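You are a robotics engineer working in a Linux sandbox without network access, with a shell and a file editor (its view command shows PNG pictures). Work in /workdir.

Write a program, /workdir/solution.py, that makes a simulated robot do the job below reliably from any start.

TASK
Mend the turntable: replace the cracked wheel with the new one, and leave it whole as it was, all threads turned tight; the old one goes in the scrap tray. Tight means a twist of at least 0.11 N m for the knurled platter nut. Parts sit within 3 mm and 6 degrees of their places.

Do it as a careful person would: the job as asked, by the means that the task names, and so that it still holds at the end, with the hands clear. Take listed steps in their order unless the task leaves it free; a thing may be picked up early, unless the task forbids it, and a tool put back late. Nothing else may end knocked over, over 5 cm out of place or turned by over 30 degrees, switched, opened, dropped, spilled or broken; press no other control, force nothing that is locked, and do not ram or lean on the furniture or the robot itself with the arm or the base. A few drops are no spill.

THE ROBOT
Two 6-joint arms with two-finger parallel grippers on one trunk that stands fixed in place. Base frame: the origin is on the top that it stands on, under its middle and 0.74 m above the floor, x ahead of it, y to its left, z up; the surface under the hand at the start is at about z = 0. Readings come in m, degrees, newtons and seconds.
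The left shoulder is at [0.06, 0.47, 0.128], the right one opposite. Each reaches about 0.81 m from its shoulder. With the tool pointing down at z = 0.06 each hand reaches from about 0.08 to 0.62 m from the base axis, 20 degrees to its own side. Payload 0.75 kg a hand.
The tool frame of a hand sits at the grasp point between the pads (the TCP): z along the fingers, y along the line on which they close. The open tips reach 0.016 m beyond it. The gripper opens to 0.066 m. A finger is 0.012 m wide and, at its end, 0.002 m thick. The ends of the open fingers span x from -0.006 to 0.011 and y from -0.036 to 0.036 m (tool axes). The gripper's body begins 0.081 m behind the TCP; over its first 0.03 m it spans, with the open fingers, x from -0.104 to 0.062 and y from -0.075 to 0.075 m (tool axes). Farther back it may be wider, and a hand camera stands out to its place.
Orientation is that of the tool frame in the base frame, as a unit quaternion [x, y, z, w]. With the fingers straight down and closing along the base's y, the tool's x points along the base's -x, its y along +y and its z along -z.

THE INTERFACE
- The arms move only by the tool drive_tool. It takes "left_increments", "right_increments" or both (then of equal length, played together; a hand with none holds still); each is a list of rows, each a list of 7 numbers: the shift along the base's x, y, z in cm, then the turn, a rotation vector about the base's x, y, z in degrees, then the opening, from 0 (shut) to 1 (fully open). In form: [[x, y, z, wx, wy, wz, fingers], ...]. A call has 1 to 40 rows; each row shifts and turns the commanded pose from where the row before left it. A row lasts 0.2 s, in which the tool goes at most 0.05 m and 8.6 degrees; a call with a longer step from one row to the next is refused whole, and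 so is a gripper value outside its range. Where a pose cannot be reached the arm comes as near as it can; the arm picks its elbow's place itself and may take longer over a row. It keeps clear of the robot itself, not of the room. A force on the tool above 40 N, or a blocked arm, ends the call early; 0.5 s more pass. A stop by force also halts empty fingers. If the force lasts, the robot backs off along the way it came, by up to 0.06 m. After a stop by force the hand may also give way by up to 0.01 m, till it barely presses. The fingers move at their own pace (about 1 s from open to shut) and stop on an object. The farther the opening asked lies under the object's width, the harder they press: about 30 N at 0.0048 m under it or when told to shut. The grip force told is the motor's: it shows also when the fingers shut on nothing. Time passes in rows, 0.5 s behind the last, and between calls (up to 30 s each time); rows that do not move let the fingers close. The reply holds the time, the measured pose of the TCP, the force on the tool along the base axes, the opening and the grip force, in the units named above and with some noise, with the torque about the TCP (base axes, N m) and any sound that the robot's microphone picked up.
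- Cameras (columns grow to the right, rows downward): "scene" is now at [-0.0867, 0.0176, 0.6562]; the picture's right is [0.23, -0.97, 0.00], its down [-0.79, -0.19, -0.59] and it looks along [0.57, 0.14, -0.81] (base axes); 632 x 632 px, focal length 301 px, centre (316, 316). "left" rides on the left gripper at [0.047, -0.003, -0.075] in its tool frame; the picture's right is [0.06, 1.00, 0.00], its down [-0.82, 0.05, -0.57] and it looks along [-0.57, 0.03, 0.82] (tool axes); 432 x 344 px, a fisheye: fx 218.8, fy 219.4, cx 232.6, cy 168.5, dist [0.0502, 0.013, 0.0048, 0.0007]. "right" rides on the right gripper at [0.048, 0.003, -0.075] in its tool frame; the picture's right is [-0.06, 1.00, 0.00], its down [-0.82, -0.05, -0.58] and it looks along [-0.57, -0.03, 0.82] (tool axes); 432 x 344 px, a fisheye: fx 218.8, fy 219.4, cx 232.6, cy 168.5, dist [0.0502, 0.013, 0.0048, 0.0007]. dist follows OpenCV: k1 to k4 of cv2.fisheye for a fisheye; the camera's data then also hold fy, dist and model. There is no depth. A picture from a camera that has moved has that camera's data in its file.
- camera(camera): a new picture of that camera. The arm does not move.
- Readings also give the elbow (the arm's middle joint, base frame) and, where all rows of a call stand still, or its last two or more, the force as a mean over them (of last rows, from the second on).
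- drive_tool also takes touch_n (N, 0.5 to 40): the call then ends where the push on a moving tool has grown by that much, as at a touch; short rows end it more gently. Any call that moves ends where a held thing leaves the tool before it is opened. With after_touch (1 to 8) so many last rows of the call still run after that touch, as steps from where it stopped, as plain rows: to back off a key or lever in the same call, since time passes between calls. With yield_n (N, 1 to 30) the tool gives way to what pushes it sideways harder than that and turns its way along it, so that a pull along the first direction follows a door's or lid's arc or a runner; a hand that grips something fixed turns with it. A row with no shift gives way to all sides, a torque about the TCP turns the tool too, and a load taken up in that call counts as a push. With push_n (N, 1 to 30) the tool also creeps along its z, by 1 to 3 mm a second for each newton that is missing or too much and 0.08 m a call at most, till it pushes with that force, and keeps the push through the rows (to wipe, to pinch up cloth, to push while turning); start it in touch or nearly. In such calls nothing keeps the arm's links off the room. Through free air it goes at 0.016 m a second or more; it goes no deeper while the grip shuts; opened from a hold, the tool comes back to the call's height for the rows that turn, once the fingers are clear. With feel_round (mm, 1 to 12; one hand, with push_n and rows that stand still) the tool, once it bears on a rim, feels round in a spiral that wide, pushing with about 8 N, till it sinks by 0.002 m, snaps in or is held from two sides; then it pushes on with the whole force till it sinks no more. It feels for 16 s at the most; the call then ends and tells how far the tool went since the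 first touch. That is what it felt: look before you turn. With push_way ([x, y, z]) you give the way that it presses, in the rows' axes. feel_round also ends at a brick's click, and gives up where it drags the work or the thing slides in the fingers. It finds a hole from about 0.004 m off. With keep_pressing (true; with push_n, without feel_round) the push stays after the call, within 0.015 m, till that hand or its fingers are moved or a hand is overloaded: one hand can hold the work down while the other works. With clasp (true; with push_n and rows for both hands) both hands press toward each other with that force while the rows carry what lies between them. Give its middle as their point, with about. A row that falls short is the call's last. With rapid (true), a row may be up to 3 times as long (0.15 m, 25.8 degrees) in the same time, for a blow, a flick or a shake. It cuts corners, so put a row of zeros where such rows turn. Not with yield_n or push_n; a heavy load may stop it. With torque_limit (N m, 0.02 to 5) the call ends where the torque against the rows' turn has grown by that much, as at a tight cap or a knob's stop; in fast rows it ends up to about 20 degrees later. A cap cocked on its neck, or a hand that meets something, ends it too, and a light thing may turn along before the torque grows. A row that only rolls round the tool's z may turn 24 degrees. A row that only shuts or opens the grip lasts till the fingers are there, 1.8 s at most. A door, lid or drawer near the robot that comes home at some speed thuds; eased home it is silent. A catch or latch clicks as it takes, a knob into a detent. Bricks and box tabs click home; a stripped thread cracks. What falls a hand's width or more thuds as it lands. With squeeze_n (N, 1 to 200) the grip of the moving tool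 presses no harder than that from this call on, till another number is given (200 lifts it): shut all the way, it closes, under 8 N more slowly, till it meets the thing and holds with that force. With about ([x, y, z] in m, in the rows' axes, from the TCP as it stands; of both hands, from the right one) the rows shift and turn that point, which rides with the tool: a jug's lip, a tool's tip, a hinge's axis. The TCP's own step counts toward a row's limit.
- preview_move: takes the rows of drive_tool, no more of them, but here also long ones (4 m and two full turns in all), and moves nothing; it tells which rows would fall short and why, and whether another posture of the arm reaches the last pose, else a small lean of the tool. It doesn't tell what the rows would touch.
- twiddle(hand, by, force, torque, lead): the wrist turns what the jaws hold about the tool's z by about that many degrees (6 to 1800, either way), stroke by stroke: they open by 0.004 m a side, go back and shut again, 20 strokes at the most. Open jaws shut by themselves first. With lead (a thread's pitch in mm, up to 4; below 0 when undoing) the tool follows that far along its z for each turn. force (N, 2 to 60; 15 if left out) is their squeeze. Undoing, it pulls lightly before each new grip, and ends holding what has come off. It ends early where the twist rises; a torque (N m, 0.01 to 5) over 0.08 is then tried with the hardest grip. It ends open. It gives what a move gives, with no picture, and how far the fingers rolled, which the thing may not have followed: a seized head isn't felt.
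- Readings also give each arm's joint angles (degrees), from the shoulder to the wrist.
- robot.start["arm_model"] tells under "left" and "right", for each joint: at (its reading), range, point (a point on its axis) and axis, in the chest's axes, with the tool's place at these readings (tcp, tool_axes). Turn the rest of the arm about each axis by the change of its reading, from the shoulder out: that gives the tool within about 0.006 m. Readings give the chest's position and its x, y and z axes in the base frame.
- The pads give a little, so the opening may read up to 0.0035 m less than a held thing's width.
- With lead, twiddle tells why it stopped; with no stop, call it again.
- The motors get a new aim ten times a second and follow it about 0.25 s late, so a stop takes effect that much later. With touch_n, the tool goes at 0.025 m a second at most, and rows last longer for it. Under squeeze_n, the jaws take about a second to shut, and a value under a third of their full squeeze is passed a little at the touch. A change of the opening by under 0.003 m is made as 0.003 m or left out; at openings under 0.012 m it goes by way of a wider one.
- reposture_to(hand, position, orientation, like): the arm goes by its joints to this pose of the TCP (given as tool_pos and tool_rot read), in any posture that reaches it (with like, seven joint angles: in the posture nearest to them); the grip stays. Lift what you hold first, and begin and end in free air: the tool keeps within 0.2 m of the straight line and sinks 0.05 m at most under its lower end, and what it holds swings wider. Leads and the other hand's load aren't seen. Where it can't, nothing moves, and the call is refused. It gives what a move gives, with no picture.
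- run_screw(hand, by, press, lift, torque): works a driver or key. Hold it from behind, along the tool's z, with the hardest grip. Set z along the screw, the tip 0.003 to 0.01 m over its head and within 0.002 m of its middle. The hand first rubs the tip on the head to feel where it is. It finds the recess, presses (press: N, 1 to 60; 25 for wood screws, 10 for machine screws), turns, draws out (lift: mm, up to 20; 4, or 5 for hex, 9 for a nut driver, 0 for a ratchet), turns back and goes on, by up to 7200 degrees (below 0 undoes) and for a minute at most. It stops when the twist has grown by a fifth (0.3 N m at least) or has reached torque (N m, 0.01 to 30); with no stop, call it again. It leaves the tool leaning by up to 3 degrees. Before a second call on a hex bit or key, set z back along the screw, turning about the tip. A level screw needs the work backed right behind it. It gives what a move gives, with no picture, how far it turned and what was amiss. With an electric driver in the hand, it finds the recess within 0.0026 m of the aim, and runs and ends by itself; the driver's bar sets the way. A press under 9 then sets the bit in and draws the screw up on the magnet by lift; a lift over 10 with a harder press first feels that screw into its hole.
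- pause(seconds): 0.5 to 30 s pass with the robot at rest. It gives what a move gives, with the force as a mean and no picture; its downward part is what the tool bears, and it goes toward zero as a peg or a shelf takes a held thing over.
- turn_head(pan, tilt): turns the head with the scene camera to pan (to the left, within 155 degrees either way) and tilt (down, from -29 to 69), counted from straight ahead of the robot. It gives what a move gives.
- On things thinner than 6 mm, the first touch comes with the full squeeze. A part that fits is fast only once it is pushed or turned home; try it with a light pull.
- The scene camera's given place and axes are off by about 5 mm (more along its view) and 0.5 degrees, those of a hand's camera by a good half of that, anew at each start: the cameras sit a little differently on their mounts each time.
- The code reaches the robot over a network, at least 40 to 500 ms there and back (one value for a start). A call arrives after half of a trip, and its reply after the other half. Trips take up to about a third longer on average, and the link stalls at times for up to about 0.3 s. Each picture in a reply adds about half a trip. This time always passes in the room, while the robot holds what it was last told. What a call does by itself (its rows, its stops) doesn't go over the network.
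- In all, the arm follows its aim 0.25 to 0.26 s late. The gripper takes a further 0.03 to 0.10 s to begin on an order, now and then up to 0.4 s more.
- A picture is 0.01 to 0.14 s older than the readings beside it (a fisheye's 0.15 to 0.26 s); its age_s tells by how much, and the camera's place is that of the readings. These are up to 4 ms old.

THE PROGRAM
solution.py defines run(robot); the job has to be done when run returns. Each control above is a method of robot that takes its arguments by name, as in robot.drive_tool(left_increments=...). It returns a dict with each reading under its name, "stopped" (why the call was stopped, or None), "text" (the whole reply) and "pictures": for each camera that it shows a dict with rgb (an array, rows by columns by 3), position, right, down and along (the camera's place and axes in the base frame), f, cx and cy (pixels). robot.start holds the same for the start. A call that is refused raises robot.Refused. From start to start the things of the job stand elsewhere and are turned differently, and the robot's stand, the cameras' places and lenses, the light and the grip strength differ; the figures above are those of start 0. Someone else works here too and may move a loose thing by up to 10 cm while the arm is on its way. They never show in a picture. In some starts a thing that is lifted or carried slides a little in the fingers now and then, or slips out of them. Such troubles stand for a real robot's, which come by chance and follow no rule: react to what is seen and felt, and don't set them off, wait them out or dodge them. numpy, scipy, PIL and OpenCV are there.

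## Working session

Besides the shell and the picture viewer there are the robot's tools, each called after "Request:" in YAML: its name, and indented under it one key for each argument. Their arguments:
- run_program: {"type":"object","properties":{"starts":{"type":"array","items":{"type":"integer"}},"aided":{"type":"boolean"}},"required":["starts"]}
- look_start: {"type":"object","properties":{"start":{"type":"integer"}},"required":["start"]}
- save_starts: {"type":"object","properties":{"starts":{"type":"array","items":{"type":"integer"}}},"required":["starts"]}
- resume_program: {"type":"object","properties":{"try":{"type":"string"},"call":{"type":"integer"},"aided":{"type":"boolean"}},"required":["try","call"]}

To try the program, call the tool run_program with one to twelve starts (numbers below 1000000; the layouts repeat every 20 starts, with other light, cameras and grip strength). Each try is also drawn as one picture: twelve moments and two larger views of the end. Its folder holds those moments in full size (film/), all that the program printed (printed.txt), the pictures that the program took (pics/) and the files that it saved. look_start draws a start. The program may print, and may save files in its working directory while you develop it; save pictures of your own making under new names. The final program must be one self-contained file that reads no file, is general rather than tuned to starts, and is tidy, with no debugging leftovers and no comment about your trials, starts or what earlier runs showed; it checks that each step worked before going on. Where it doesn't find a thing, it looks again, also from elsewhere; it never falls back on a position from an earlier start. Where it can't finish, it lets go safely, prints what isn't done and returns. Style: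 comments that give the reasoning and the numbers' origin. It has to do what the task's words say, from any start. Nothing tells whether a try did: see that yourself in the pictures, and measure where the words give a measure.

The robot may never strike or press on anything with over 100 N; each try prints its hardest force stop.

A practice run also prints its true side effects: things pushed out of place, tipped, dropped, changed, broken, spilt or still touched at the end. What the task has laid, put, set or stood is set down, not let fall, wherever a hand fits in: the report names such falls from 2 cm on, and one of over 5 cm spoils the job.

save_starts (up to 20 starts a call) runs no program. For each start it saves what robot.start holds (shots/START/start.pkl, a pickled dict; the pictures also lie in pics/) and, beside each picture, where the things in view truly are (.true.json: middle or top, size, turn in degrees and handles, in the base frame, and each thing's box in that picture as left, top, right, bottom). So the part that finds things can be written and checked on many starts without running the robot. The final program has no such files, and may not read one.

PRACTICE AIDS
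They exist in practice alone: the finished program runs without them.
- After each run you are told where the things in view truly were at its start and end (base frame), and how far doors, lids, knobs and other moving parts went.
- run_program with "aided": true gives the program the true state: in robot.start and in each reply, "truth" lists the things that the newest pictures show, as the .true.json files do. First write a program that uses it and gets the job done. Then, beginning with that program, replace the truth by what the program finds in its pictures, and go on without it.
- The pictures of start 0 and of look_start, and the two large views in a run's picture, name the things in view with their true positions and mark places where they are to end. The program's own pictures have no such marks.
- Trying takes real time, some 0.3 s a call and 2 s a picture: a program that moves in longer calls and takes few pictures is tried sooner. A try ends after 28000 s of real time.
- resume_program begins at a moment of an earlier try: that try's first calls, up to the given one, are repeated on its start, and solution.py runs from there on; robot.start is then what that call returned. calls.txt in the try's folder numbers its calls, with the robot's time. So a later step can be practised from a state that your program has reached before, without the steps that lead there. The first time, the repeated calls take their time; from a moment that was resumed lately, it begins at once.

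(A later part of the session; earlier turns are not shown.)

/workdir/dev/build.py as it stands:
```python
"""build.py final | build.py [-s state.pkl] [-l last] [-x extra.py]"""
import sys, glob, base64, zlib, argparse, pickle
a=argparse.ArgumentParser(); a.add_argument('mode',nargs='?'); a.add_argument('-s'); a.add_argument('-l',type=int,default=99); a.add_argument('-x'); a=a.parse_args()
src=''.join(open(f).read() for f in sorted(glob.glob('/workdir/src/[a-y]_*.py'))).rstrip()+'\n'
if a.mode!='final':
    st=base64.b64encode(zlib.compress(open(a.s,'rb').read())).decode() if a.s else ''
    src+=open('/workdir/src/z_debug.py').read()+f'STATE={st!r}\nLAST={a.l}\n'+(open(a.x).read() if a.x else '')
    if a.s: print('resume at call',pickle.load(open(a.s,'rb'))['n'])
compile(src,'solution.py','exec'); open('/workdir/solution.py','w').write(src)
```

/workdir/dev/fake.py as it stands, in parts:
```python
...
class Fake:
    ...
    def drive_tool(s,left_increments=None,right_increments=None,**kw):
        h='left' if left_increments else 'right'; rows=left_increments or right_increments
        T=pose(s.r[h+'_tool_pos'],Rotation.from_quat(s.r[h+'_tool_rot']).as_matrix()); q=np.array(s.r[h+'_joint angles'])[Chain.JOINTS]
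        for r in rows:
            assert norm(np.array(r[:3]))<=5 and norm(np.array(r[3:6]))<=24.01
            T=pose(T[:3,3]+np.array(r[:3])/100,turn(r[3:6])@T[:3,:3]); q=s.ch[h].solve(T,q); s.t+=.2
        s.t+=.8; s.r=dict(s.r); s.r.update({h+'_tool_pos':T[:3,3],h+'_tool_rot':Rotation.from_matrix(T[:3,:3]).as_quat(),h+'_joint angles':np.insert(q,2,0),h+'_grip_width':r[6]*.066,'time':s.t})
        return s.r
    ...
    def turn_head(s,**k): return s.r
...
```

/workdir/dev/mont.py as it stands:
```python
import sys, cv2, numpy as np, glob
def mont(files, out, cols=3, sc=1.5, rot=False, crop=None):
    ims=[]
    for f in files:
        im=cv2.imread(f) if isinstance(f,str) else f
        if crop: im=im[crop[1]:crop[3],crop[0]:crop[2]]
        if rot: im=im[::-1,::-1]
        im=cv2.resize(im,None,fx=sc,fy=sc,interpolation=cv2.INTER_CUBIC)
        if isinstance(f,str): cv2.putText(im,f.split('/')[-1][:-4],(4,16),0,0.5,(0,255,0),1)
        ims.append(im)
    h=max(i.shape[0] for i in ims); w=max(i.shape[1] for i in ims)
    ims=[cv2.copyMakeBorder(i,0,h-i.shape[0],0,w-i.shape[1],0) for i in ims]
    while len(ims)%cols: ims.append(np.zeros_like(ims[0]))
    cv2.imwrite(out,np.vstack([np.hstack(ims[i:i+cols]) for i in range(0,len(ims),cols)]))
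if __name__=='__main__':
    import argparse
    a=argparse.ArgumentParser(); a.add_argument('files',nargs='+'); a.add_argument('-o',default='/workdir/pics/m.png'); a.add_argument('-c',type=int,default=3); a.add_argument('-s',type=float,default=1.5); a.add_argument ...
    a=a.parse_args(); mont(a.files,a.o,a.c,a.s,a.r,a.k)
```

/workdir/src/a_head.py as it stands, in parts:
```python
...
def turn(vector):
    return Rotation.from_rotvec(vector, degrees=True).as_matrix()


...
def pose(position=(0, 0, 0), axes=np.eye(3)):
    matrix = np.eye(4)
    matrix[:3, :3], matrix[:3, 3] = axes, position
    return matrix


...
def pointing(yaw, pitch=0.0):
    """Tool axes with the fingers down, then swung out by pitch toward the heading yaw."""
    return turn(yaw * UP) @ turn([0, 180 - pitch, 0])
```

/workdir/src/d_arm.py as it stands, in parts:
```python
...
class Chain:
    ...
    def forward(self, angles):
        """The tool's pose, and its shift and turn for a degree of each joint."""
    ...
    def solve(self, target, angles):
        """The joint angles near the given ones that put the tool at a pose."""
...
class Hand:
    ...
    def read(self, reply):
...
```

View /workdir/start0/pics/000_scene.png

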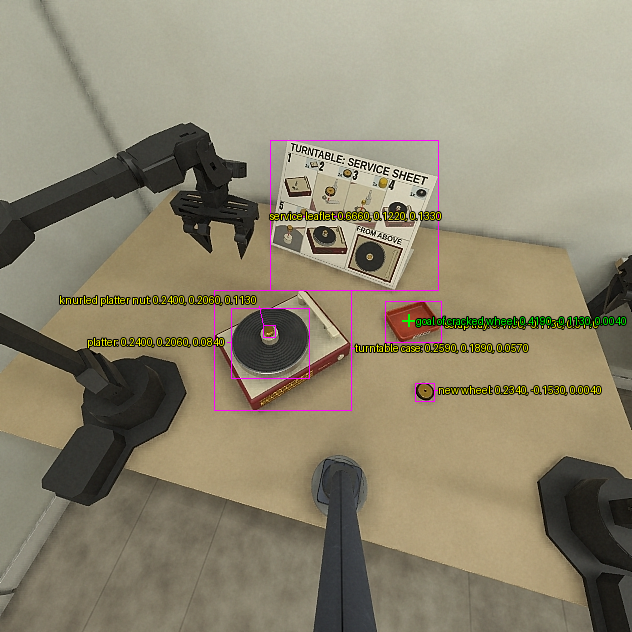

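```bash
cd /workdir && sed -n '/===== 2/,/===== 4/p' runs/008_start5/trace.txt | cut -c1-200 | sed 's/remove_nut\///; s/unscrew\///' | head -150
```

```text
===== 2 remove_nut call 16
  17   26.3 L travel/arrive n=20 p=[253.6 146.8 180.3] F=[0.1, 0.5, 2.3] Tz=-0.02 w=66.0 q6=-0.8   
  18   27.3 L travel/arrive/creep n=2 p=[252.2 145.8 179.4] F=[0.2, -0.8, 2.1] Tz=0.01 w=66.0 q6=-0.3   
        creep miss [-0.56 -0.04  1.2 ]
  19 cam left see_case/look
        TRUTH scrap tray (0.431, -0.101, 0.011) -90.0 0
        fit 176 0.7 moved [2.81 0.07 1.62] [0.18 0.73 0.85]
        case [256.19 122.11] -85.4 tool in case [-26.66  -1.58 180.28] tilt [-0.98 -0.21] offs [ 0.   -0.06 -0.04 -0.48  0.67  0.  ] rise 0.2
  20   28.7 L reach_round/open n=1 p=[252.1 145.5 178.5] F=[-0.5, 1.6, 1.6] Tz=-0.03 w=40.0 q6=0.0   
  21   30.7 L reach_round/travel/arrive n=7 p=[254.1 145.6 166. ] F=[0.2, 0.7, 1.5] Tz=0.04 w=40.0 q6=-0.2   
  22   31.7 L travel/arrive/creep n=2 p=[254.2 145.5 162.6] F=[1.0, -1.7, 4.1] Tz=0.02 w=40.0 q6=-0.2   
        creep miss [-0.09 -0.62 -0.82]
  23 cam left see_part/see_case/look
        fit 149 0.66 moved [ 0.27 -0.33 -0.24] [-0.09  0.2   0.04]
        case [256.05 122.72] -85.4 tool in case [-25.94   0.25 163.24] tilt [0.25 0.07] offs [ 0.   -0.06 -0.04 -0.48  0.79 -0.  ] rise 0.0
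        part nut [253.98 148.64 105.6 ] in tool [ 0.42 -0.15 57.64]
  24   33.9 L reach_round/creep n=7 p=[254.3 146.1 128.7] F=[0.6, -0.8, 2.4] Tz=0.0 w=40.0 q6=-0.2   
        creep miss [-0.08 -0.92 -0.76]
  25 cam left see_part/see_case/look
        fit 109 0.53 moved [0.12 1.19 0.59] [-0.   -0.42  0.25]
        case [256.66 121.47] -85.7 tool in case [-27.1   -0.23 129.44] tilt [ 0.07 -0.09] offs [ 0.   -0.07 -0.05 -0.39  0.64 -0.  ] rise 0.1
        part nut [254.69 147.39 105.6 ] in tool [-1.08 -0.24 23.84]
  26   35.3 L reach_round/creep n=2 p=[254.9 144.1 124. ] F=[0.0, 0.4, 2.0] Tz=-0.03 w=40.0 q6=0.2   
        creep miss [-0.04  0.5   0.85]
  27   36.5 L grip/open n=1 p=[255.1 144.3 123.7] F=[-0.3, 1.7, 5.1] Tz=-0.06 w=21.7 q6=-0.1   
  28 cam left grip/see_case/look
        fit 75 0.47 moved [0.09 1.03 0.16] [ 0.21 -0.4   0.17]
        case [257.14 120.59] -85.8 tool in case [-25.56   0.26 124.34] tilt [0.05 0.12] offs [ 0.   -0.07 -0.05 -0.39  0.45  0.  ] rise -0.1
        fit 22 0.88 moved [-0.02 -0.05 -0.6 ] [ 0.   -0.02  0.  ]
        held nut [ 1.23 -0.05 18.39] tilt [0.09 0.1 ]
  29   38.5 L open n=1 p=[255.1 144.3 123.7] F=[0.9, -0.9, 0.9] Tz=0.02 w=31.8 q6=-0.2   
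  30   40.5 L roll n=7 p=[254.7 146.8 120.6] F=[-3.1, 6.7, -0.7] Tz=-0.03 w=31.8 q6=-161.1   
  31   41.6 L open n=1 p=[253.1 146.2 120.6] F=[-2.8, 5.0, 0.2] Tz=0.03 w=23.0 q6=-161.2   
  32   45.0 L roll n=14 p=[254.4 146.6 120.5] F=[-3.4, 5.7, -0.4] Tz=-0.05 w=21.3 q6=161.6   
  33   46.4 L open n=1 p=[254.5 146.6 120.5] F=[1.0, -1.9, 0.8] Tz=0.02 w=32.3 q6=161.7   
  34   49.8 L roll n=14 p=[255.  146.9 120.6] F=[-2.7, 5.6, 0.5] Tz=-0.02 w=32.3 q6=-160.7   
  35   50.8 L open n=1 p=[253.8 146.  120.8] F=[0.3, 1.4, 0.9] Tz=0.02 w=22.0 q6=-160.8   
  36   54.2 L roll n=14 p=[254.4 146.2 120.7] F=[-3.4, 7.3, 0.7] Tz=-0.02 w=21.3 q6=162.0   
  37   56.1 L open n=1 p=[254.5 146.2 120.8] F=[0.1, -0.6, 1.3] Tz=0.01 w=32.3 q6=162.1   
  38   59.5 L roll n=14 p=[254.8 147.  120.4] F=[-2.7, 5.6, -1.2] Tz=0.02 w=32.3 q6=-160.8   
  39   60.5 L open n=1 p=[253.4 146.2 120.5] F=[-0.9, 1.5, 0.3] Tz=0.05 w=22.0 q6=-161.3   
  40   64.0 L roll n=14 p=[254.2 146.6 120.8] F=[-2.9, 6.8, 0.4] Tz=-0.07 w=21.3 q6=162.2   
  41   65.4 L open n=1 p=[254.3 146.5 120.8] F=[1.0, -1.5, 0.4] Tz=0.01 w=32.3 q6=162.3   
  42   68.8 L roll n=14 p=[255.  146.9 120.5] F=[-2.3, 5.7, -2.0] Tz=0.01 w=32.3 q6=-160.8   
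  43   69.8 L open n=1 p=[253.6 146.3 120.6] F=[-2.5, 3.9, 0.0] Tz=0.03 w=22.0 q6=-161.4   
  44   73.2 L roll n=14 p=[254.4 146.6 120.4] F=[-2.4, 6.5, 0.1] Tz=-0.06 w=21.3 q6=161.8   
  45   74.6 L open n=1 p=[254.5 146.5 120.5] F=[0.6, -1.3, 0.1] Tz=0.0 w=32.3 q6=162.1   
  46   78.1 L roll n=14 p=[254.1 146.2 120.4] F=[-2.3, 3.7, 0.1] Tz=-0.05 w=32.3 q6=-161.1   
  47   79.1 L open n=1 p=[253.6 145.9 120.6] F=[-3.0, 6.0, 0.2] Tz=0.01 w=22.0 q6=-161.3   
  48   82.5 L roll n=14 p=[254.4 146.4 120.5] F=[-4.1, 6.0, 0.4] Tz=-0.06 w=21.3 q6=162.1   
  49   83.5 L feel n=2 p=[254.3 146.3 120.6] F=[4.1, -7.6, -2.4] Tz=0.04 w=21.3 q6=161.8   
  50   84.5 L feel n=2 p=[253.  147.7 121.1] F=[1.0, -0.8, -18.3] Tz=0.03 w=21.3 q6=161.8   
        feel True at [253.47 149.5  121.82] goal [254.22 147.8  127.88]
  51   85.3 L relax n=1 p=[252.7 148.1 121.2] F=[-2.9, 4.6, -0.6] Tz=0.0 w=21.3 q6=162.1   
  52   86.7 L open n=1 p=[252.8 148.1 121.2] F=[1.5, -0.3, 0.3] Tz=0.04 w=32.3 q6=162.1   
  53   89.0 L arrive n=8 p=[256.5 144.5 134.2] F=[0.1, -0.4, 1.7] Tz=0.0 w=32.3 q6=161.1   
  54   90.0 L arrive/creep n=2 p=[254.8 144.9 130.1] F=[0.3, -1.4, 3.0] Tz=0.04 w=32.3 q6=161.4   
        creep miss [-0.09  0.29 -0.65]
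  55   93.4 L roll n=14 p=[254.7 145.  121.3] F=[4.4, -6.0, 0.6] Tz=0.04 w=32.3 q6=-161.1   
  56   94.4 L open n=1 p=[255.1 145.5 121.1] F=[4.2, -5.7, -0.2] Tz=-0.03 w=21.5 q6=-161.3   
  57   97.8 L roll n=14 p=[253.7 144.  122.2] F=[5.2, -7.7, 2.1] Tz=0.02 w=21.3 q6=161.4   
  58   98.8 L feel n=2 p=[253.7 144.  122.1] F=[3.0, -3.1, 7.2] Tz=-0.04 w=21.3 q6=161.8   
  59   99.8 L feel n=2 p=[253.6 144.  122.1] F=[-1.5, 2.2, -1.1] Tz=0.01 w=21.3 q6=162.1   
        feel True at [254.05 145.79 122.77] goal [254.15 145.79 128.26]
  60  100.6 L relax n=1 p=[253.7 144.  122.1] F=[-4.0, 7.0, 0.1] Tz=0.02 w=21.3 q6=162.1   
  61  102.0 L open n=1 p=[253.7 144.  122.1] F=[0.4, -1.3, 0.1] Tz=-0.01 w=32.3 q6=162.1   
  62  104.3 L arrive n=8 p=[256.4 144.5 135.5] F=[1.3, -0.2, 2.7] Tz=-0.02 w=32.3 q6=161.0   
  63  105.3 L arrive/creep n=2 p=[254.6 144.4 130.8] F=[0.5, -0.7, 3.1] Tz=-0.02 w=32.3 q6=161.8   
        creep miss [ 0.1   0.79 -0.47]
  64  108.8 L roll n=14 p=[254.1 144.2 122.3] F=[3.2, -6.6, 0.6] Tz=0.0 w=32.3 q6=-160.9   
  65  109.8 L open n=1 p=[255.5 145.2 122.3] F=[5.1, -7.3, 0.0] Tz=0.04 w=21.5 q6=-161.2   
  66  113.2 L roll n=14 p=[253.9 144.  123.3] F=[4.0, -7.8, -0.5] Tz=0.03 w=21.3 q6=161.7   
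  67  114.2 L feel n=2 p=[254.  143.8 123.2] F=[3.2, -5.0, 6.1] Tz=-0.06 w=21.3 q6=162.1   
  68  115.2 L feel n=2 p=[254. 144. 124.] F=[2.6, -0.6, 0.2] Tz=-0.05 w=21.3 q6=162.1   
        feel True at [254.43 145.8  124.65] goal [254.32 145.78 129.39]
  69  116.0 L relax n=1 p=[253.9 143.8 123.7] F=[3.0, -1.6, 2.9] Tz=-0.04 w=21.3 q6=162.2   
  70  117.4 L open n=1 p=[254.1 143.9 123.7] F=[-0.1, -2.2, 0.4] Tz=0.03 w=32.3 q6=162.2   
  71  119.6 L arrive n=8 p=[255.5 145.8 135.7] F=[1.0, -1.1, 3.0] Tz=-0.01 w=32.3 q6=160.8   
  72  120.6 L arrive/creep n=2 p=[254.7 145.3 131.7] F=[0.8, -2.3, 3.1] Tz=-0.02 w=32.3 q6=161.7   
        creep miss [ 0.01 -0.11 -0.46]
  73  124.0 L roll n=14 p=[253.2 143.9 123.5] F=[3.2, -5.4, 0.0] Tz=-0.03 w=32.3 q6=-160.9   
  74  125.2 L open n=1 p=[255.2 145.7 123.4] F=[5.1, -7.1, 2.0] Tz=-0.02 w=21.5 q6=-161.1   
  75  128.6 L roll n=14 p=[253.8 144.2 125.4] F=[2.1, -4.2, 0.1] Tz=0.01 w=21.5 q6=161.4   
  76  129.6 L feel n=2 p=[253.8 144.5 124.1] F=[2.8, -4.6, 1.2] Tz=0.02 w=21.5 q6=162.1   
        feel True at [254.25 146.3  124.76] goal [254.45 146.12 130.06]
  77  130.4 L relax n=1 p=[253.9 144.5 123.7] F=[1.0, -0.6, 1.2] Tz=-0.03 w=21.5 q6=162.4   
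  78  131.5 L open n=1 p=[253.2 145.3 122.5] F=[-1.3, 0.9, 0.0] Tz=-0.01 w=32.5 q6=162.4   
  79  133.7 L arrive n=8 p=[255.3 145.5 136.7] F=[1.7, -0.1, 2.2] Tz=0.0 w=32.5 q6=160.9   
  80  134.7 L arrive/creep n=2 p=[254.7 144.9 132.5] F=[1.0, -0.9, 1.8] Tz=0.03 w=32.5 q6=161.3   
        creep miss [ 0.01  0.29 -0.36]
  81  138.1 L roll n=14 p=[254.1 143.7 124.5] F=[3.5, -6.4, 0.2] Tz=-0.04 w=32.5 q6=-161.3   
  82  139.3 L open n=1 p=[255.9 145.2 124.1] F=[4.4, -6.1, 0.8] Tz=-0.02 w=21.7 q6=-161.5   
  83  142.7 L roll n=14 p=[254.2 143.2 124.4] F=[4.3, -8.5, -0.3] Tz=0.03 w=21.5 q6=161.3   
  84  143.7 L feel n=2 p=[254.6 142.8 124.3] F=[2.8, -5.0, 4.9] Tz=0.03 w=21.5 q6=161.7   
        feel True at [255.04 144.6  124.96] goal [254.64 145.   129.06]
  85  144.5 L relax n=1 p=[254.6 142.8 124.3] F=[-1.0, 2.5, 5.5] Tz=-0.04 w=21.5 q6=162.0   
  86  146.4 L open n=1 p=[254.6 142.8 124.3] F=[-0.1, -1.4, 0.7] Tz=0.01 w=31.5 q6=162.0   
  87  148.6 L arrive n=8 p=[256.1 145.6 136.3] F=[0.6, -0.6, 2.4] Tz=0.01 w=31.5 q6=160.7   
  88  149.6 L arrive/creep n=2 p=[254.7 144.8 132.8] F=[0.8, -0.3, 2.9] Tz=-0.03 w=31.5 q6=161.6   
        creep miss [0.   0.39 0.23]
  89  153.1 L roll n=14 p=[253.9 144.9 126.2] F=[3.2, -6.0, 1.0] Tz=-0.01 w=31.5 q6=-161.1   
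  90  154.1 L open n=1 p=[254.7 145.6 125.6] F=[2.0, -4.4, -0.1] Tz=0.0 w=22.2 q6=-161.2   
  91  157.6 L roll n=14 p=[254.1 144.5 126.8] F=[4.3, -6.8, 0.6] Tz=0.01 w=21.7 q6=162.4   
  92  158.6 L feel n=2 p=[254.  144.5 126. ] F=[3.1, -6.1, 1.3] Tz=0.01 w=21.7 q6=162.2   
        feel True at [254.45 146.3  126.67] goal [255.07 146.62 131.47]
  93  159.4 L relax n=1 p=[254.  144.4 125.2] F=[0.3, 0.6, -0.1] Tz=0.0 w=21.7 q6=162.1   
  94  160.4 L open n=1 p=[253.4 144.9 125.1] F=[-0.3, 0.4, 0.7] Tz=0.01 w=31.8 q6=161.9   
  95  162.6 L arrive n=8 p=[255.5 144.9 138.8] F=[1.1, -1.0, 2.0] Tz=-0.01 w=31.8 q6=161.6   
  96  163.6 L arrive/creep n=2 p=[255.7 146.1 134.9] F=[1.2, -1.0, 3.1] Tz=-0.01 w=31.8 q6=161.9   
  97  164.6 L arrive/creep n=2 p=[254.2 144.6 133.5] F=[0.7, -1.4, 2.7] Tz=-0.01 w=31.8 q6=162.2   
        creep miss [0.5  0.58 0.42]
  98  168.0 L roll n=14 p=[253.3 144.  125.5] F=[4.1, -6.8, 0.6] Tz=-0.04 w=31.8 q6=-160.9   
  99  169.0 L open n=1 p=[255.3 145.2 125.6] F=[5.3, -6.6, -0.1] Tz=0.01 w=22.0 q6=-161.1   
 100  172.4 L roll n=14 p=[254.2 145.  128.5] F=[3.7, -5.8, 3.2] Tz=0.01 w=21.5 q6=161.6   
 101  173.4 L feel n=2 p=[254.2 144.9 128.5] F=[3.5, -4.7, 5.7] Tz=0.03 w=21.5 q6=162.0   
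        feel True at [254.64 146.71 129.15] goal [254.62 146.79 132.41]
 102  174.4 L relax n=1 p=[254.3 144.4 127.7] F=[2.6, -3.9, 3.7] Tz=0.02 w=21.5 q6=162.2   
 103  176.3 L open n=1 p=[254.3 144.3 127.8] F=[1.1, -2.1, 1.5] Tz=-0.01 w=31.5 q6=162.2   
 104  178.5 L arrive n=8 p=[255.5 146.1 139.9] F=[0.1, -0.6, 3.5] Tz=0.01 w=31.5 q6=161.6   
 105  179.4 L arrive/creep n=2 p=[254.8 145.4 135.1] F=[0.8, -1.1, 2.6] Tz=0.02 w=31.5 q6=161.6   
        creep miss [-0.1  -0.22 -0.28]
 106  183.0 L roll n=14 p=[254.  144.7 127.1] F=[4.1, -6.8, 0.6] Tz=-0.02 w=31.5 q6=-160.6   
 107  184.1 L open n=1 p=[254.5 145.5 126.9] F=[5.0, -6.0, 1.1] Tz=0.0 w=21.5 q6=-160.7   
 108  187.7 L roll n=14 p=[255.8 145.  130.6] F=[2.3, -5.4, 3.7] Tz=0.02 w=20.3 q6=161.6   
 109  188.6 L feel n=2 p=[255.8 145.  130.6] F=[2.2, -4.2, 6.5] Tz=0.03 w=20.3 q6=161.8   
 110  189.7 L feel n=2 p=[254.7 146.1 131.5] F=[-1.4, 2.9, -3.2] Tz=-0.03 w=20.3 q6=161.8   
        feel True at [255.14 147.92 132.17] goal [255.7  146.45 137.88]
 111  190.5 L relax n=1 p=[254.2 147.2 131.6] F=[1.1, -1.6, 1.8] Tz=0.0 w=20.3 q6=161.8   
 112  191.5 L open n=1 p=[253.9 147.7 131.3] F=[-0.2, 0.5, 1.0] Tz=0.0 w=32.3 q6=161.8   
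 113  193.7 L arrive n=8 p=[256.5 144.3 140.1] F=[1.5, -1.1, 2.7] Tz=0.04 w=32.3 q6=161.3   
 114  194.7 L arrive/creep n=2 p=[254.6 144.6 136.4] F=[0.8, 0.2, 2.5] Tz=-0.02 w=32.3 q6=162.0   
        creep miss [ 0.1   0.58 -0.68]
 115  198.1 L roll n=14 p=[253.8 145.2 127.8] F=[2.8, -5.8, -0.1] Tz=0.0 w=32.3 q6=-160.7   
 116  199.7 L open n=1 p=[254.5 145.5 127.8] F=[3.2, -6.3, -0.2] Tz=0.0 w=5.3 q6=-160.9   
 117  201.2 L roll n=14 p=[256.9 150.5 127.9] F=[-0.2, -2.0, 1.3] Tz=-0.01 w=0.0 q6=-103.7  stopped in row 3 (left hand): the held thing left the tool; the commanded pose is now the
 118  202.3 L feel n=2 p=[256.6 149.4 130.7] F=[4.3, -6.5, 0.4] Tz=0.01 w=0.0 q6=-105.1   
 119  203.3 L feel n=2 p=[256.2 150.6 133.4] F=[-0.7, 0.0, -4.0] Tz=0.03 w=0.0 q6=-105.1   
 120  204.3 L feel n=2 p=[256.1 150.3 137.1] F=[-0.4, -0.6, -4.4] Tz=0.02 w=0.0 q6=-105.1   
 121  205.3 L feel n=2 p=[256.4 150.2 141. ] F=[-0.1, -0.4, -4.6] Tz=0.02 w=0.0 q6=-105.1   
 122  206.4 L feel n=2 p=[256.5 150.2 145.3] F=[0.4, -0.7, -4.7] Tz=0.01 w=0.0 q6=-105.1   
        feel False at [256.92 152.06 145.96] goal [257.37 152.31 148.62]
 123  215.0 L set_down/travel/arrive n=40 p=[260.3 331.   35.4] F=[1.3, -0.1, 2.9] Tz=0.0 w=0.0 q6=1.2   
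 124  216.0 L set_down/travel/arrive n=2 p=[258.8 331.8  33.3] F=[1.4, -0.9, 3.3] Tz=0.01 w=0.0 q6=0.9   
 125  217.0 L travel/arrive/creep n=2 p=[255.4 333.4  27. ] F=[2.0, -1.5, 2.4] Tz=-0.06 w=0.0 q6=1.4   
        creep miss [ 0.94 -0.52  0.96]
 126  218.0 L set_down/feel n=2 p=[256.7 332.6  25.2] F=[0.0, -0.9, 3.4] Tz=-0.08 w=0.0 q6=1.3   
 127  219.0 L set_down/feel n=2 p=[257.1 332.2  23.1] F=[1.8, -0.7, 4.4] Tz=-0.06 w=0.0 q6=1.3   
 128  220.0 L set_down/feel n=2 p=[257.  332.4  19.7] F=[1.6, -0.3, 3.2] Tz=-0.03 w=0.0 q6=1.3   
 129  221.2 L set_down/feel n=2 p=[256.8 332.1  17.7] F=[0.7, -0.9, 3.2] Tz=0.0 w=0.0 q6=1.3   
 130  222.2 L set_down/feel n=2 p=[256.9 332.2  15.9] F=[-1.3, 0.8, 12.5] Tz=-0.06 w=0.0 q6=1.3   
```

```bash
cd /workdir && sed -n '/===== 2/,/Traceback/p' runs/008_start16/trace.txt | cut -c1-230 | sed 's/remove_nut\///; s/unscrew\///' | head -100; python3 dev/mont.py runs/008_start0/fit_0121_014.jpg runs/008_start0/fit_0100_013.jpg runs/008_start0/fit_0028_008.jpg runs/008_start0/fit_0023_005.jpg -c 2 -s 0.8
```

```text
===== 2 remove_nut call 16
  17   26.2 L travel/arrive n=25 p=[187.1  48.4 179.8] F=[0.2, -0.8, 3.9] Tz=-0.02 w=65.9 q6=-0.1   
  18   27.3 L travel/arrive/creep n=2 p=[184.8  47.6 179.3] F=[0.9, -1.8, 3.0] Tz=0.03 w=65.9 q6=-0.1   
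        creep miss [ 0.5  -0.19  1.3 ]
  19 cam left see_case/look
        fit 175 0.67 moved [-11.22   6.44   6.58] [-2.37  0.22 -1.32]
        case [172.05  10.56] -93.7 tool in case [-38.83   2.15 180.01] tilt [-0.08 -2.29] offs [ 0.   -0.05 -0.01  2.11  1.09  0.  ] rise 0.1
  20   29.0 L reach_round/open n=1 p=[184.8  47.5 178.9] F=[-0.1, -1.3, 2.3] Tz=0.0 w=39.9 q6=-0.1   
  21   31.1 L reach_round/travel/arrive n=7 p=[184.6  34.8 167.7] F=[0.3, -1.7, 3.4] Tz=-0.01 w=39.9 q6=-0.7   
  22   32.3 L travel/arrive/creep n=3 p=[181.4  34.7 161.6] F=[0.4, -0.8, 2.8] Tz=0.01 w=39.9 q6=-0.3   
        creep miss [ 0.46 -0.52  0.61]
  23 cam left see_part/see_case/look
        fit 143 0.66 moved [-0.8  -0.7  -0.61] [-0.14  0.3  -0.05]
        case [171.02  11.35] -93.6 tool in case [-25.83   0.52 161.64] tilt [-0.27 -0.03] offs [ 0.   -0.04 -0.    2.13  1.25 -0.  ] rise -0.1
        part nut [172.67  37.3  105.6 ] in tool [ 0.06 -0.49 56.04]
  24   34.7 L reach_round/creep n=7 p=[180.8  35.2 128.3] F=[0.7, -1.7, 2.7] Tz=-0.01 w=39.9 q6=0.1   
        creep miss [ 0.07 -0.82  0.28]
  25 cam left see_part/see_case/look
        fit 107 0.53 moved [0.24 0.14 0.48] [-0.03  0.06 -0.1 ]
        case [171.48  11.1 ] -93.5 tool in case [-26.66  -0.45 128.58] tilt [-0.26  0.09] offs [ 0.   -0.04 -0.    2.13  1.29 -0.  ] rise 0.1
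        part nut [173.09  37.05 105.6 ] in tool [-0.85  0.16 22.98]
  26   36.0 L reach_round/creep n=2 p=[180.7  32.9 124.7] F=[0.2, -3.1, 3.3] Tz=0.05 w=39.9 q6=0.4   
  27   37.1 L reach_round/creep n=2 p=[180.6  33.4 124.2] F=[0.6, -2.3, 2.9] Tz=0.03 w=39.9 q6=0.7   
  28   38.1 L reach_round/creep n=2 p=[181.6  33.6 124.3] F=[-0.1, -1.4, 3.1] Tz=0.03 w=39.9 q6=0.8   
        creep miss [-0.31  0.37  1.11]
  29   39.4 L grip/open n=1 p=[180.9  34.2 123.5] F=[1.2, -2.8, 3.4] Tz=-0.01 w=21.8 q6=0.8   
  30 cam left grip/see_case/look
        fit 70 0.48 moved [-0.19  0.1  -0.02] [-0.06 -0.02  0.03]
        case [171.29  10.97] -93.6 tool in case [-25.85  -0.15 123.63] tilt [-0.31  0.65] offs [ 0.   -0.04 -0.    2.16  1.29 -0.  ] rise 0.0
        fit 22 0.88 moved [ 0.08  0.13 -0.82] [-0.   -0.04  0.  ]
        held nut [ 0.52  0.05 17.36] tilt [0.07 0.77]
  31   40.7 L open n=1 p=[182.1  34.3 123.8] F=[0.3, -0.4, 2.4] Tz=0.02 w=31.7 q6=0.9   
  32   42.8 L roll n=7 p=[183.4  37.1 121.7] F=[-1.6, 8.2, -1.9] Tz=0.01 w=31.7 q6=-161.2   
  33   43.9 L open n=1 p=[180.2  35.9 121.6] F=[-2.7, 6.5, -0.3] Tz=0.01 w=22.7 q6=-161.5   
  34   47.3 L roll n=14 p=[181.   36.  121.7] F=[-1.3, 4.8, 0.7] Tz=-0.07 w=21.2 q6=162.4   
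  35   48.4 L open n=1 p=[181.   37.1 121.6] F=[-2.0, 7.2, -0.8] Tz=-0.02 w=32.3 q6=163.0   
  36   51.8 L roll n=14 p=[183.5  37.2 121.9] F=[-1.5, 7.8, -0.3] Tz=0.03 w=32.3 q6=-161.4   
  37   52.9 L open n=1 p=[179.9  36.5 121.9] F=[-2.1, 8.0, -0.8] Tz=-0.01 w=21.4 q6=-161.7   
  38   56.3 L roll n=14 p=[181.2  36.6 121.8] F=[-1.8, 7.7, 0.2] Tz=-0.05 w=21.4 q6=162.1   
  39   57.5 L open n=1 p=[181.2  36.6 121.8] F=[-2.2, 4.2, 0.1] Tz=-0.03 w=32.3 q6=162.6   
  40   61.0 L roll n=14 p=[182.3  37.1 121.8] F=[-1.8, 7.5, -1.1] Tz=0.05 w=32.3 q6=-160.9   
  41   62.1 L open n=1 p=[179.9  36.4 121.7] F=[-2.9, 8.5, 0.3] Tz=0.02 w=21.4 q6=-161.3   
  42   65.5 L roll n=14 p=[181.3  36.5 121.7] F=[-0.9, 7.3, 0.7] Tz=-0.07 w=21.4 q6=161.9   
  43   66.6 L open n=1 p=[181.3  36.5 121.7] F=[-0.3, 3.9, 0.1] Tz=-0.03 w=32.3 q6=162.5   
  44   70.2 L roll n=14 p=[182.9  37.2 121.9] F=[-1.0, 7.8, -1.9] Tz=0.0 w=32.3 q6=-161.2   
  45   71.2 L open n=1 p=[179.8  36.3 121.6] F=[-0.8, 3.5, -1.0] Tz=0.0 w=21.4 q6=-161.5   
  46   74.7 L roll n=14 p=[181.6  36.9 121.9] F=[-1.9, 7.0, -0.5] Tz=-0.08 w=21.4 q6=161.9   
  47   75.8 L open n=1 p=[182.   36.9 121.8] F=[-1.7, 8.4, -0.8] Tz=-0.03 w=32.3 q6=162.3   
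  48   79.3 L roll n=14 p=[183.4  37.3 122. ] F=[-1.4, 8.3, -1.6] Tz=0.01 w=32.3 q6=-161.0   
  49   80.5 L open n=1 p=[180.   36.4 121.6] F=[-0.8, 6.8, 0.4] Tz=0.04 w=21.4 q6=-161.9   
  50   84.0 L roll n=14 p=[181.2  36.7 121.9] F=[-2.0, 8.2, 0.2] Tz=-0.07 w=21.4 q6=162.4   
  51   85.1 L feel n=2 p=[181.3  36.8 121.8] F=[3.6, -12.2, -2.1] Tz=0.0 w=21.2 q6=162.2   
  52   86.1 L feel n=2 p=[180.7  38.4 122.1] F=[-0.9, 1.0, -14.9] Tz=-0.01 w=21.4 q6=162.1   
        feel True at [172.43  40.9  122.51] goal [172.97  39.3  128.81]
  53   87.0 L relax n=1 p=[180.8  38.2 122.1] F=[-2.2, 5.0, -2.0] Tz=-0.02 w=21.4 q6=162.6   
  54   88.1 L open n=1 p=[182.2  40.  122.1] F=[-2.1, 6.3, -1.1] Tz=0.02 w=32.3 q6=162.7   
  55   90.4 L arrive n=8 p=[187.3  36.3 139.8] F=[-0.9, 3.0, 13.5] Tz=-0.06 w=32.5 q6=160.8   
  56   91.6 L arrive/creep n=3 p=[187.1  36.3 140. ] F=[1.3, 3.3, 21.6] Tz=-0.05 w=32.3 q6=161.4   
  57   92.9 L arrive/creep n=3 p=[187.   36.1 140.2] F=[2.6, 5.5, 38.8] Tz=-0.14 w=32.3 q6=161.5   
  58   94.1 L arrive/creep n=3 p=[186.8  36.3 140.2] F=[-0.6, 4.0, -0.5] Tz=-0.01 w=32.1 q6=161.5  stopped in row 3 (left hand): the force on the tool passed its limit at 45 N (the readings are from after the stop); the co
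Traceback (most recent call last):
```

View /workdir/pics/m.png

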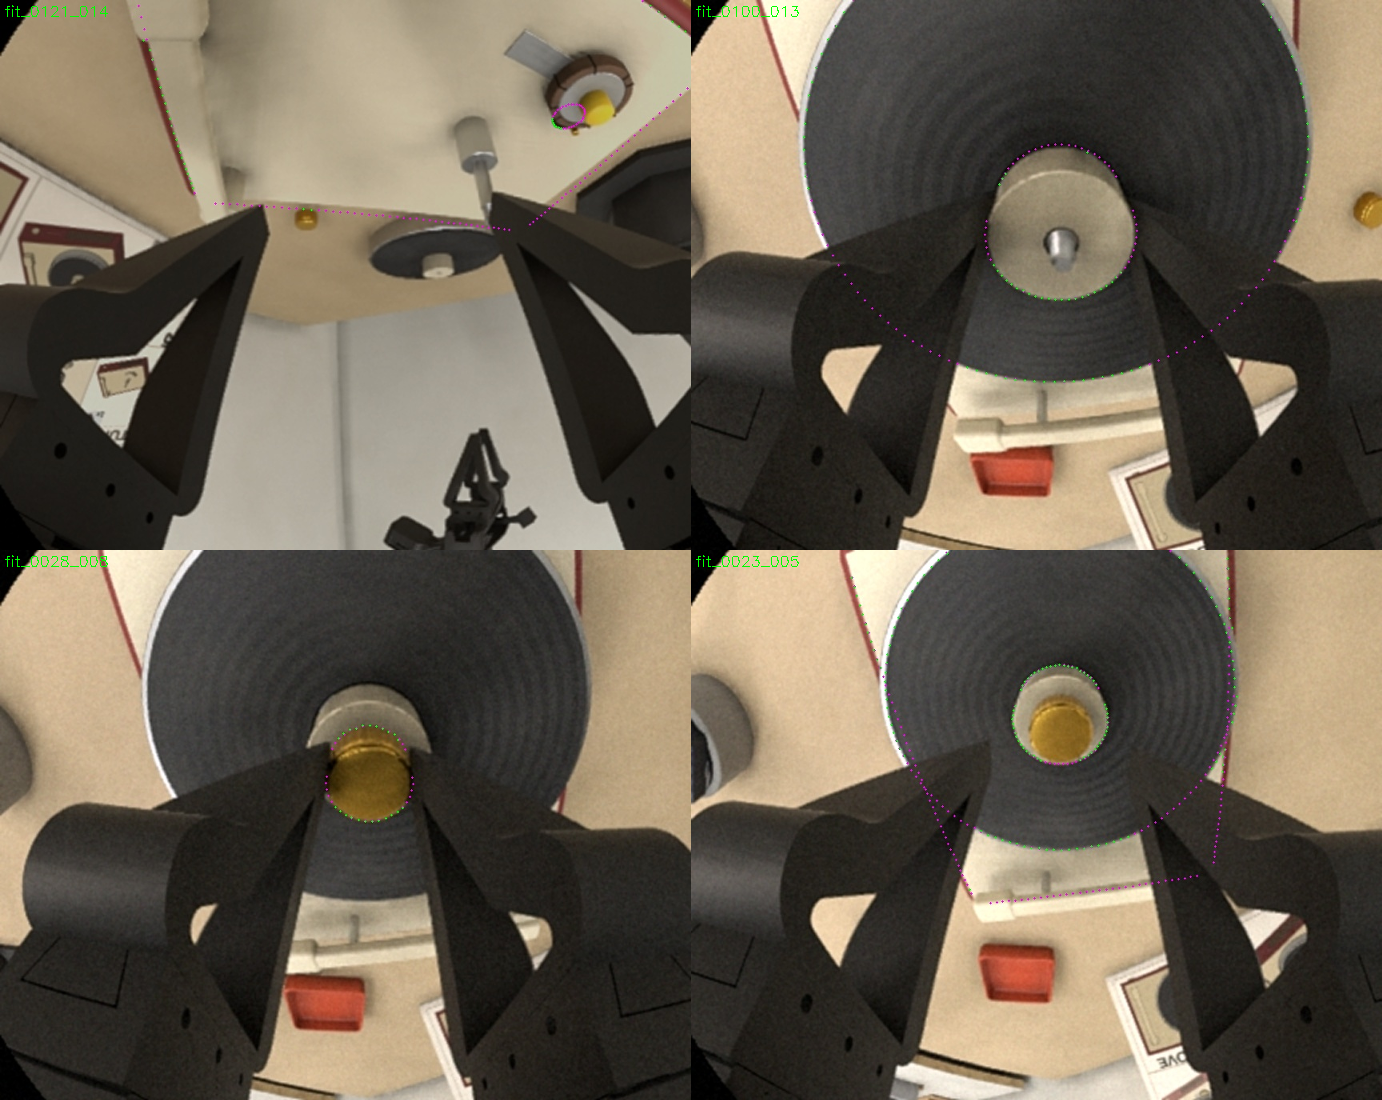

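```bash
cd /workdir && head -c 1500 runs/008_start5/calls.txt; echo; cat runs/008_start5/printed.txt | head -30; ls runs/008_start5/pics | head; ls runs/007_start20 runs/006_start1 | head -40; cat dev/base.py dev/fake.py dev/load.py
```

```text
1 1.2 s turn_head
2 6.0 s drive_tool
3 11.8 s drive_tool
4 11.9 s camera
5 14.2 s drive_tool
6 14.3 s camera
7 15.8 s drive_tool
8 15.8 s camera
9 17.1 s drive_tool
10 17.4 s camera
11 18.9 s drive_tool
12 19.0 s camera
13 20.2 s drive_tool
14 20.3 s camera
15 21.4 s drive_tool
16 21.5 s camera
17 26.3 s drive_tool
18 27.3 s drive_tool
19 27.4 s camera
20 28.7 s drive_tool
21 30.7 s drive_tool
22 31.7 s drive_tool
23 31.8 s camera
24 33.9 s drive_tool
25 34.0 s camera
26 35.3 s drive_tool
27 36.5 s drive_tool
28 36.6 s camera
29 38.5 s drive_tool
30 40.5 s drive_tool
31 41.6 s drive_tool
32 45.0 s drive_tool
33 46.4 s drive_tool
34 49.8 s drive_tool
35 50.8 s drive_tool
36 54.2 s drive_tool
37 56.1 s drive_tool
38 59.5 s drive_tool
39 60.5 s drive_tool
40 64.0 s drive_tool
41 65.4 s drive_tool
42 68.8 s drive_tool
43 69.8 s drive_tool
44 73.2 s drive_tool
45 74.6 s drive_tool
46 78.1 s drive_tool
47 79.1 s drive_tool
48 82.5 s drive_tool
49 83.5 s drive_tool
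50 84.5 s drive_tool
51 85.3 s drive_tool
52 86.7 s drive_tool
53 89.0 s drive_tool
54 90.0 s drive_tool
55 93.4 s drive_tool
56 94.4 s drive_tool
57 97.8 s drive_tool
58 98.8 s drive_tool
59 99.8 s drive_tool
60 100.6 s drive_tool
61 102.0 s drive_tool
62 104.3 s drive_tool
63 105.3 s drive_tool
64 108.8 s drive_tool
65 109.8 s drive_tool
66 113.2 s drive_tool
67 114.2 s drive_tool
68 115.2 s drive_tool
69 116.0 s drive_tool
70 117.4 s drive_tool
71 119.6 s drive_tool
72 120.6 s drive_tool
73 124.0 s drive_tool
74 125.2 
0 prepare 0; 1 plan 16; 2 remove_nut 16; 3 remove_platter 134; 4 remove_cap 158; FAILED Trouble('the turntable is not where it was')
000_left.json
000_left.png
000_right.json
000_right.png
000_scene.json
000_scene.png
006_scene.json
006_scene.png
008_left.json
008_left.png
runs/006_start1:
calls.txt
film
film.png
log.pkl
pics
printed.txt
solution.py

runs/007_start20:
calls.txt
film
film.png
log.pkl
pics
printed.txt
solution.py
import numpy as np, cv2, json, time, pickle
from scipy.spatial.transform import Rotation as Rot

def down(yaw=0.0, pitch=0.0):
    return Rot.from_euler('z', yaw, degrees=True) * Rot.from_euler('y', -pitch, degrees=True) * Rot.from_quat([0, 1, 0, 0])

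class Arm:
    def __init__(s, robot, side):
        s.robot, s.side = robot, side
        s.r = robot.start
        s.cp = s.pos.copy(); s.cr = s.rot; s.g = 1.0
    @property
    def pos(s): return np.array(s.r[s.side + '_tool_pos'])
    @property
    def rot(s): return Rot.from_quat(s.r[s.side + '_tool_rot'])
    def show(s, tag=''):
        r = s.r; k = s.side
        print(f"{tag} t={r['time']} pos={r[k+'_tool_pos']} cmd-pos={np.round((s.cp-s.pos)*1000,1)} drot={np.round((s.cr*s.rot.inv()).as_rotvec(degrees=True),1)} F={r[k+'_force']} T={r[k+'_torque']} w={r[k+'_grip_width']} gf={r[k+'_grip_force']} q={r[k+'_joint angles']} stop={r['stopped']}")
    def go(s, p=None, R=None, g=None, step=0.03, astep=8.0, still=0, **kw):
        p = s.cp if p is None else np.array(p, float)
        R = s.cr if R is None else R
        if g is not None: s.g = g
        d = p - s.cp; w = (R * s.cr.inv()).as_rotvec(degrees=True)
        n = max(1, int(np.ceil(max(np.linalg.norm(d) / step, np.linalg.norm(w) / astep))))
        rows = [list(d * 100 / n) + list(w / n) + [s.g]] * n + [[0] * 6 + [s.g]] * still
        rows = [[float(x) for x in r] for r in rows]
        for i in range(0, len(rows), 40):
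            s.r = s.robot.drive_tool(**{s.side + '_increments': rows[i:i + 40]}, **kw)
        s.cp, s.cr = p, R
        return s.r
    def reach(s, p, R=None, g=None, n=2, **kw):
        p = np.array(p, float)
        s.go(p + (s.cp - s.pos) * 0, R, g, **kw)
        for i in range(n):
            e = p - s.pos
            if np.linalg.norm(e) < 0.0008: break
            s.go(s.cp + e)
        return s.r
    def cam(s):
        return s.robot.camera(camera=s.side)
    def truth(s, *keys):
        r = s.cam()
        for t in r.get('truth', []):
            if not keys or any(k in t['name'] for k in keys):
                print('     truth', t['name'], t.get('centre'), t.get('size'), t.get('yaw'), t.get('tilt'), t.get('foot_top_z'))
        return r
def extra(r):
    return [l for l in r['text'].split('\n') if not l.startswith(('left_', 'right_', 'chest', 'head', 'time'))]
# kinematic stand-in for the robot: catches plain bugs before a real try
exec(open('/workdir/dev/load.py').read())
class Fake:
    class Refused(Exception): pass
    def __init__(s,i):
        s.start=pickle.load(open(f'/workdir/shots/{i}/start.pkl','rb')); s.r=dict(s.start); s.t=0
        s.ch={h:Chain(s.start['arm_model'][h],np.array(s.start['chest position'])) for h in('left','right')}
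    def drive_tool(s,left_increments=None,right_increments=None,**kw):
        h='left' if left_increments else 'right'; rows=left_increments or right_increments
        T=pose(s.r[h+'_tool_pos'],Rotation.from_quat(s.r[h+'_tool_rot']).as_matrix()); q=np.array(s.r[h+'_joint angles'])[Chain.JOINTS]
        for r in rows:
            assert norm(np.array(r[:3]))<=5 and norm(np.array(r[3:6]))<=24.01
            T=pose(T[:3,3]+np.array(r[:3])/100,turn(r[3:6])@T[:3,:3]); q=s.ch[h].solve(T,q); s.t+=.2
        s.t+=.8; s.r=dict(s.r); s.r.update({h+'_tool_pos':T[:3,3],h+'_tool_rot':Rotation.from_matrix(T[:3,:3]).as_quat(),h+'_joint angles':np.insert(q,2,0),h+'_grip_width':r[6]*.066,'time':s.t})
        return s.r
    def camera(s,camera): return dict(pictures=s.start['pictures'])
    def turn_head(s,**k): return s.r
if __name__=='__main__':
    ims=[]
    for i in range(20):
        R=Fake(i); j=Job(R); Hand.calibrate=lambda s:None
        j.prepare(); j.plan()
        j.travel(j.left,j.spot(NUT)+0.075*UP,j.seat_yaw(NUT))
        w=j.loose.get('new wheel'); h=j.right
        print(i,j.platter_spot,j.nut_spot,w,round(wrap(j.best_yaw(h,NEW_WHEEL,w+.018*UP)-h.azimuth(w))),h.lean_for(w+.018*UP),(j.left.position-j.spot(NUT))*1000,round(R.t))
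        p=j.overview(); im=np.clip(p.from_above(grid(WORK_LOW,WORK_HIGH,0,MAP_STEP))[0][:,:,::-1],0,255).astype(np.uint8).copy(); im[j.tall==0,0]=255
        for s,r in((j.platter_spot,17),(j.nut_spot,2)):
            c=((s[:2]-WORK_LOW)/MAP_STEP).astype(int); cv2.circle(im,(int(c[1]),int(c[0])),r,(0,255,0),1)
        ims.append(np.ascontiguousarray(im[::-1,::-1]))
    mont(ims,'pics/m.png',5,1.3)
import sys, glob, pickle, json
sys.path.insert(0,'/workdir/dev')
exec(''.join(open(f).read() for f in sorted(glob.glob('/workdir/src/[a-y]_*.py'))))
from mont import mont
np.set_printoptions(precision=2,suppress=True,linewidth=200)
def drawo(pic,cam,outs,sc=2,reach=None,im=None):
    if im is None: im=cv2.resize(np.clip(pic.rgb[:,:,::-1],0,255).astype(np.uint8),None,fx=sc,fy=sc,interpolation=cv2.INTER_CUBIC)
    for o in outs:
        for u in (pic.pixels(o.points,cam)+.5)*sc-.5:
            if np.abs(u).max()<5000: cv2.circle(im,(int(round(u[0])),int(round(u[1]))),1,(255,0,255),-1)
        if reach:
            for u in (find_edges(pic,cam,o,reach)[1]+.5)*sc-.5: cv2.circle(im,(int(round(u[0])),int(round(u[1]))),1,(0,255,0),-1)
    return im
def loadpic(path):
    d=json.load(open(path.replace('.png','.json'))); d['rgb']=cv2.imread(path)[:,:,::-1].copy(); return d
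```

```bash
cd /workdir && cat > dev/x_aim.py <<'EOF'
def extra(job):
    R = job.robot; h = job.left; side='left'
    S = dict(aim=h.as_read.copy())
    def rep(tag, r):
        h.read(r)
        qa = h.chain.solve(S['aim'], h.angles)
        J = h.chain.forward(h.angles)[1]
        tq = np.degrees(J[:3]).T @ h.force + J[3:].T @ h.torque
        print(f"{tag:14s} t={r['time']:.1f} q={h.angles} aim-q={qa-h.angles} tq={tq} z={h.as_read[2,3]*1000:.1f} {r['stopped'] or ''}"[:230])
    def rows(tag, d, n=1, still=2, **kw):
        d = np.array(d, float)
        r = R.drive_tool(left_increments=[[float(v) for v in d / n] + [1.0]] * n + [[0.0] * 6 + [1.0]] * still, **kw)
        S['aim'] = pose(S['aim'][:3, 3] + d[:3] / 100, turn(d[3:]) @ S['aim'][:3, :3])
        if r['stopped'] and kw: h.read(r); S['aim'] = h.as_read.copy()
        rep(tag, r)
    def roll(by): rows(f'roll {by}', np.r_[0, 0, 0, S['aim'][:3, 2] * by], int(np.ceil(abs(by) / 24)))
    def wiggle():
        rows('down', [0, 0, -3, 0, 0, 0], 3); rows('up', [0, 0, 3, 0, 0, 0], 3)
        rows('tilt+', [0, 0, 0, 3, 3, 0], 2); rows('tilt-', [0, 0, 0, -3, -3, 0], 2)
        rows('down', [0, 0, -2, 0, 0, 0], 3)
        roll(120); roll(-240); roll(120)
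    rep('start', R.start)
    rows('zero', [0] * 6); wiggle()
    T = pose([0.30, 0.2, 0.2], pointing(-48))
    r = R.reposture_to(hand='left', position=[0.30, 0.2, 0.2], orientation=[float(v) for v in Rotation.from_matrix(T[:3, :3]).as_quat()])
    S['aim'] = T; rep('reposture', r); print(r['text'].split('\n')[0:2])
    rows('zero', [0] * 6); wiggle()
    rows('touch', [0, 0, 3, 0, 0, 0], 6, touch_n=0.5)
    rows('zero', [0] * 6); wiggle()
    r = R.pause(seconds=1); rep('pause', r); rows('zero', [0] * 6)
    r = R.turn_head(pan=0, tilt=50); rep('head', r); rows('zero', [0] * 6)
    r = R.preview_move(left_increments=[[0, 0, 0, 0, 0, 0, 1]]); print(r['text'])
    for k in (4, 8, 12):
        rows('up', [0, 0, 3, 0, 0, 0], 3)
        rows(f'down touch{k}', [0, 0, -3, 0, 0, 0], 6, touch_n=k)
EOF
python3 dev/build.py -l 0 -x dev/x_aim.py
```

```text
(no output)
```

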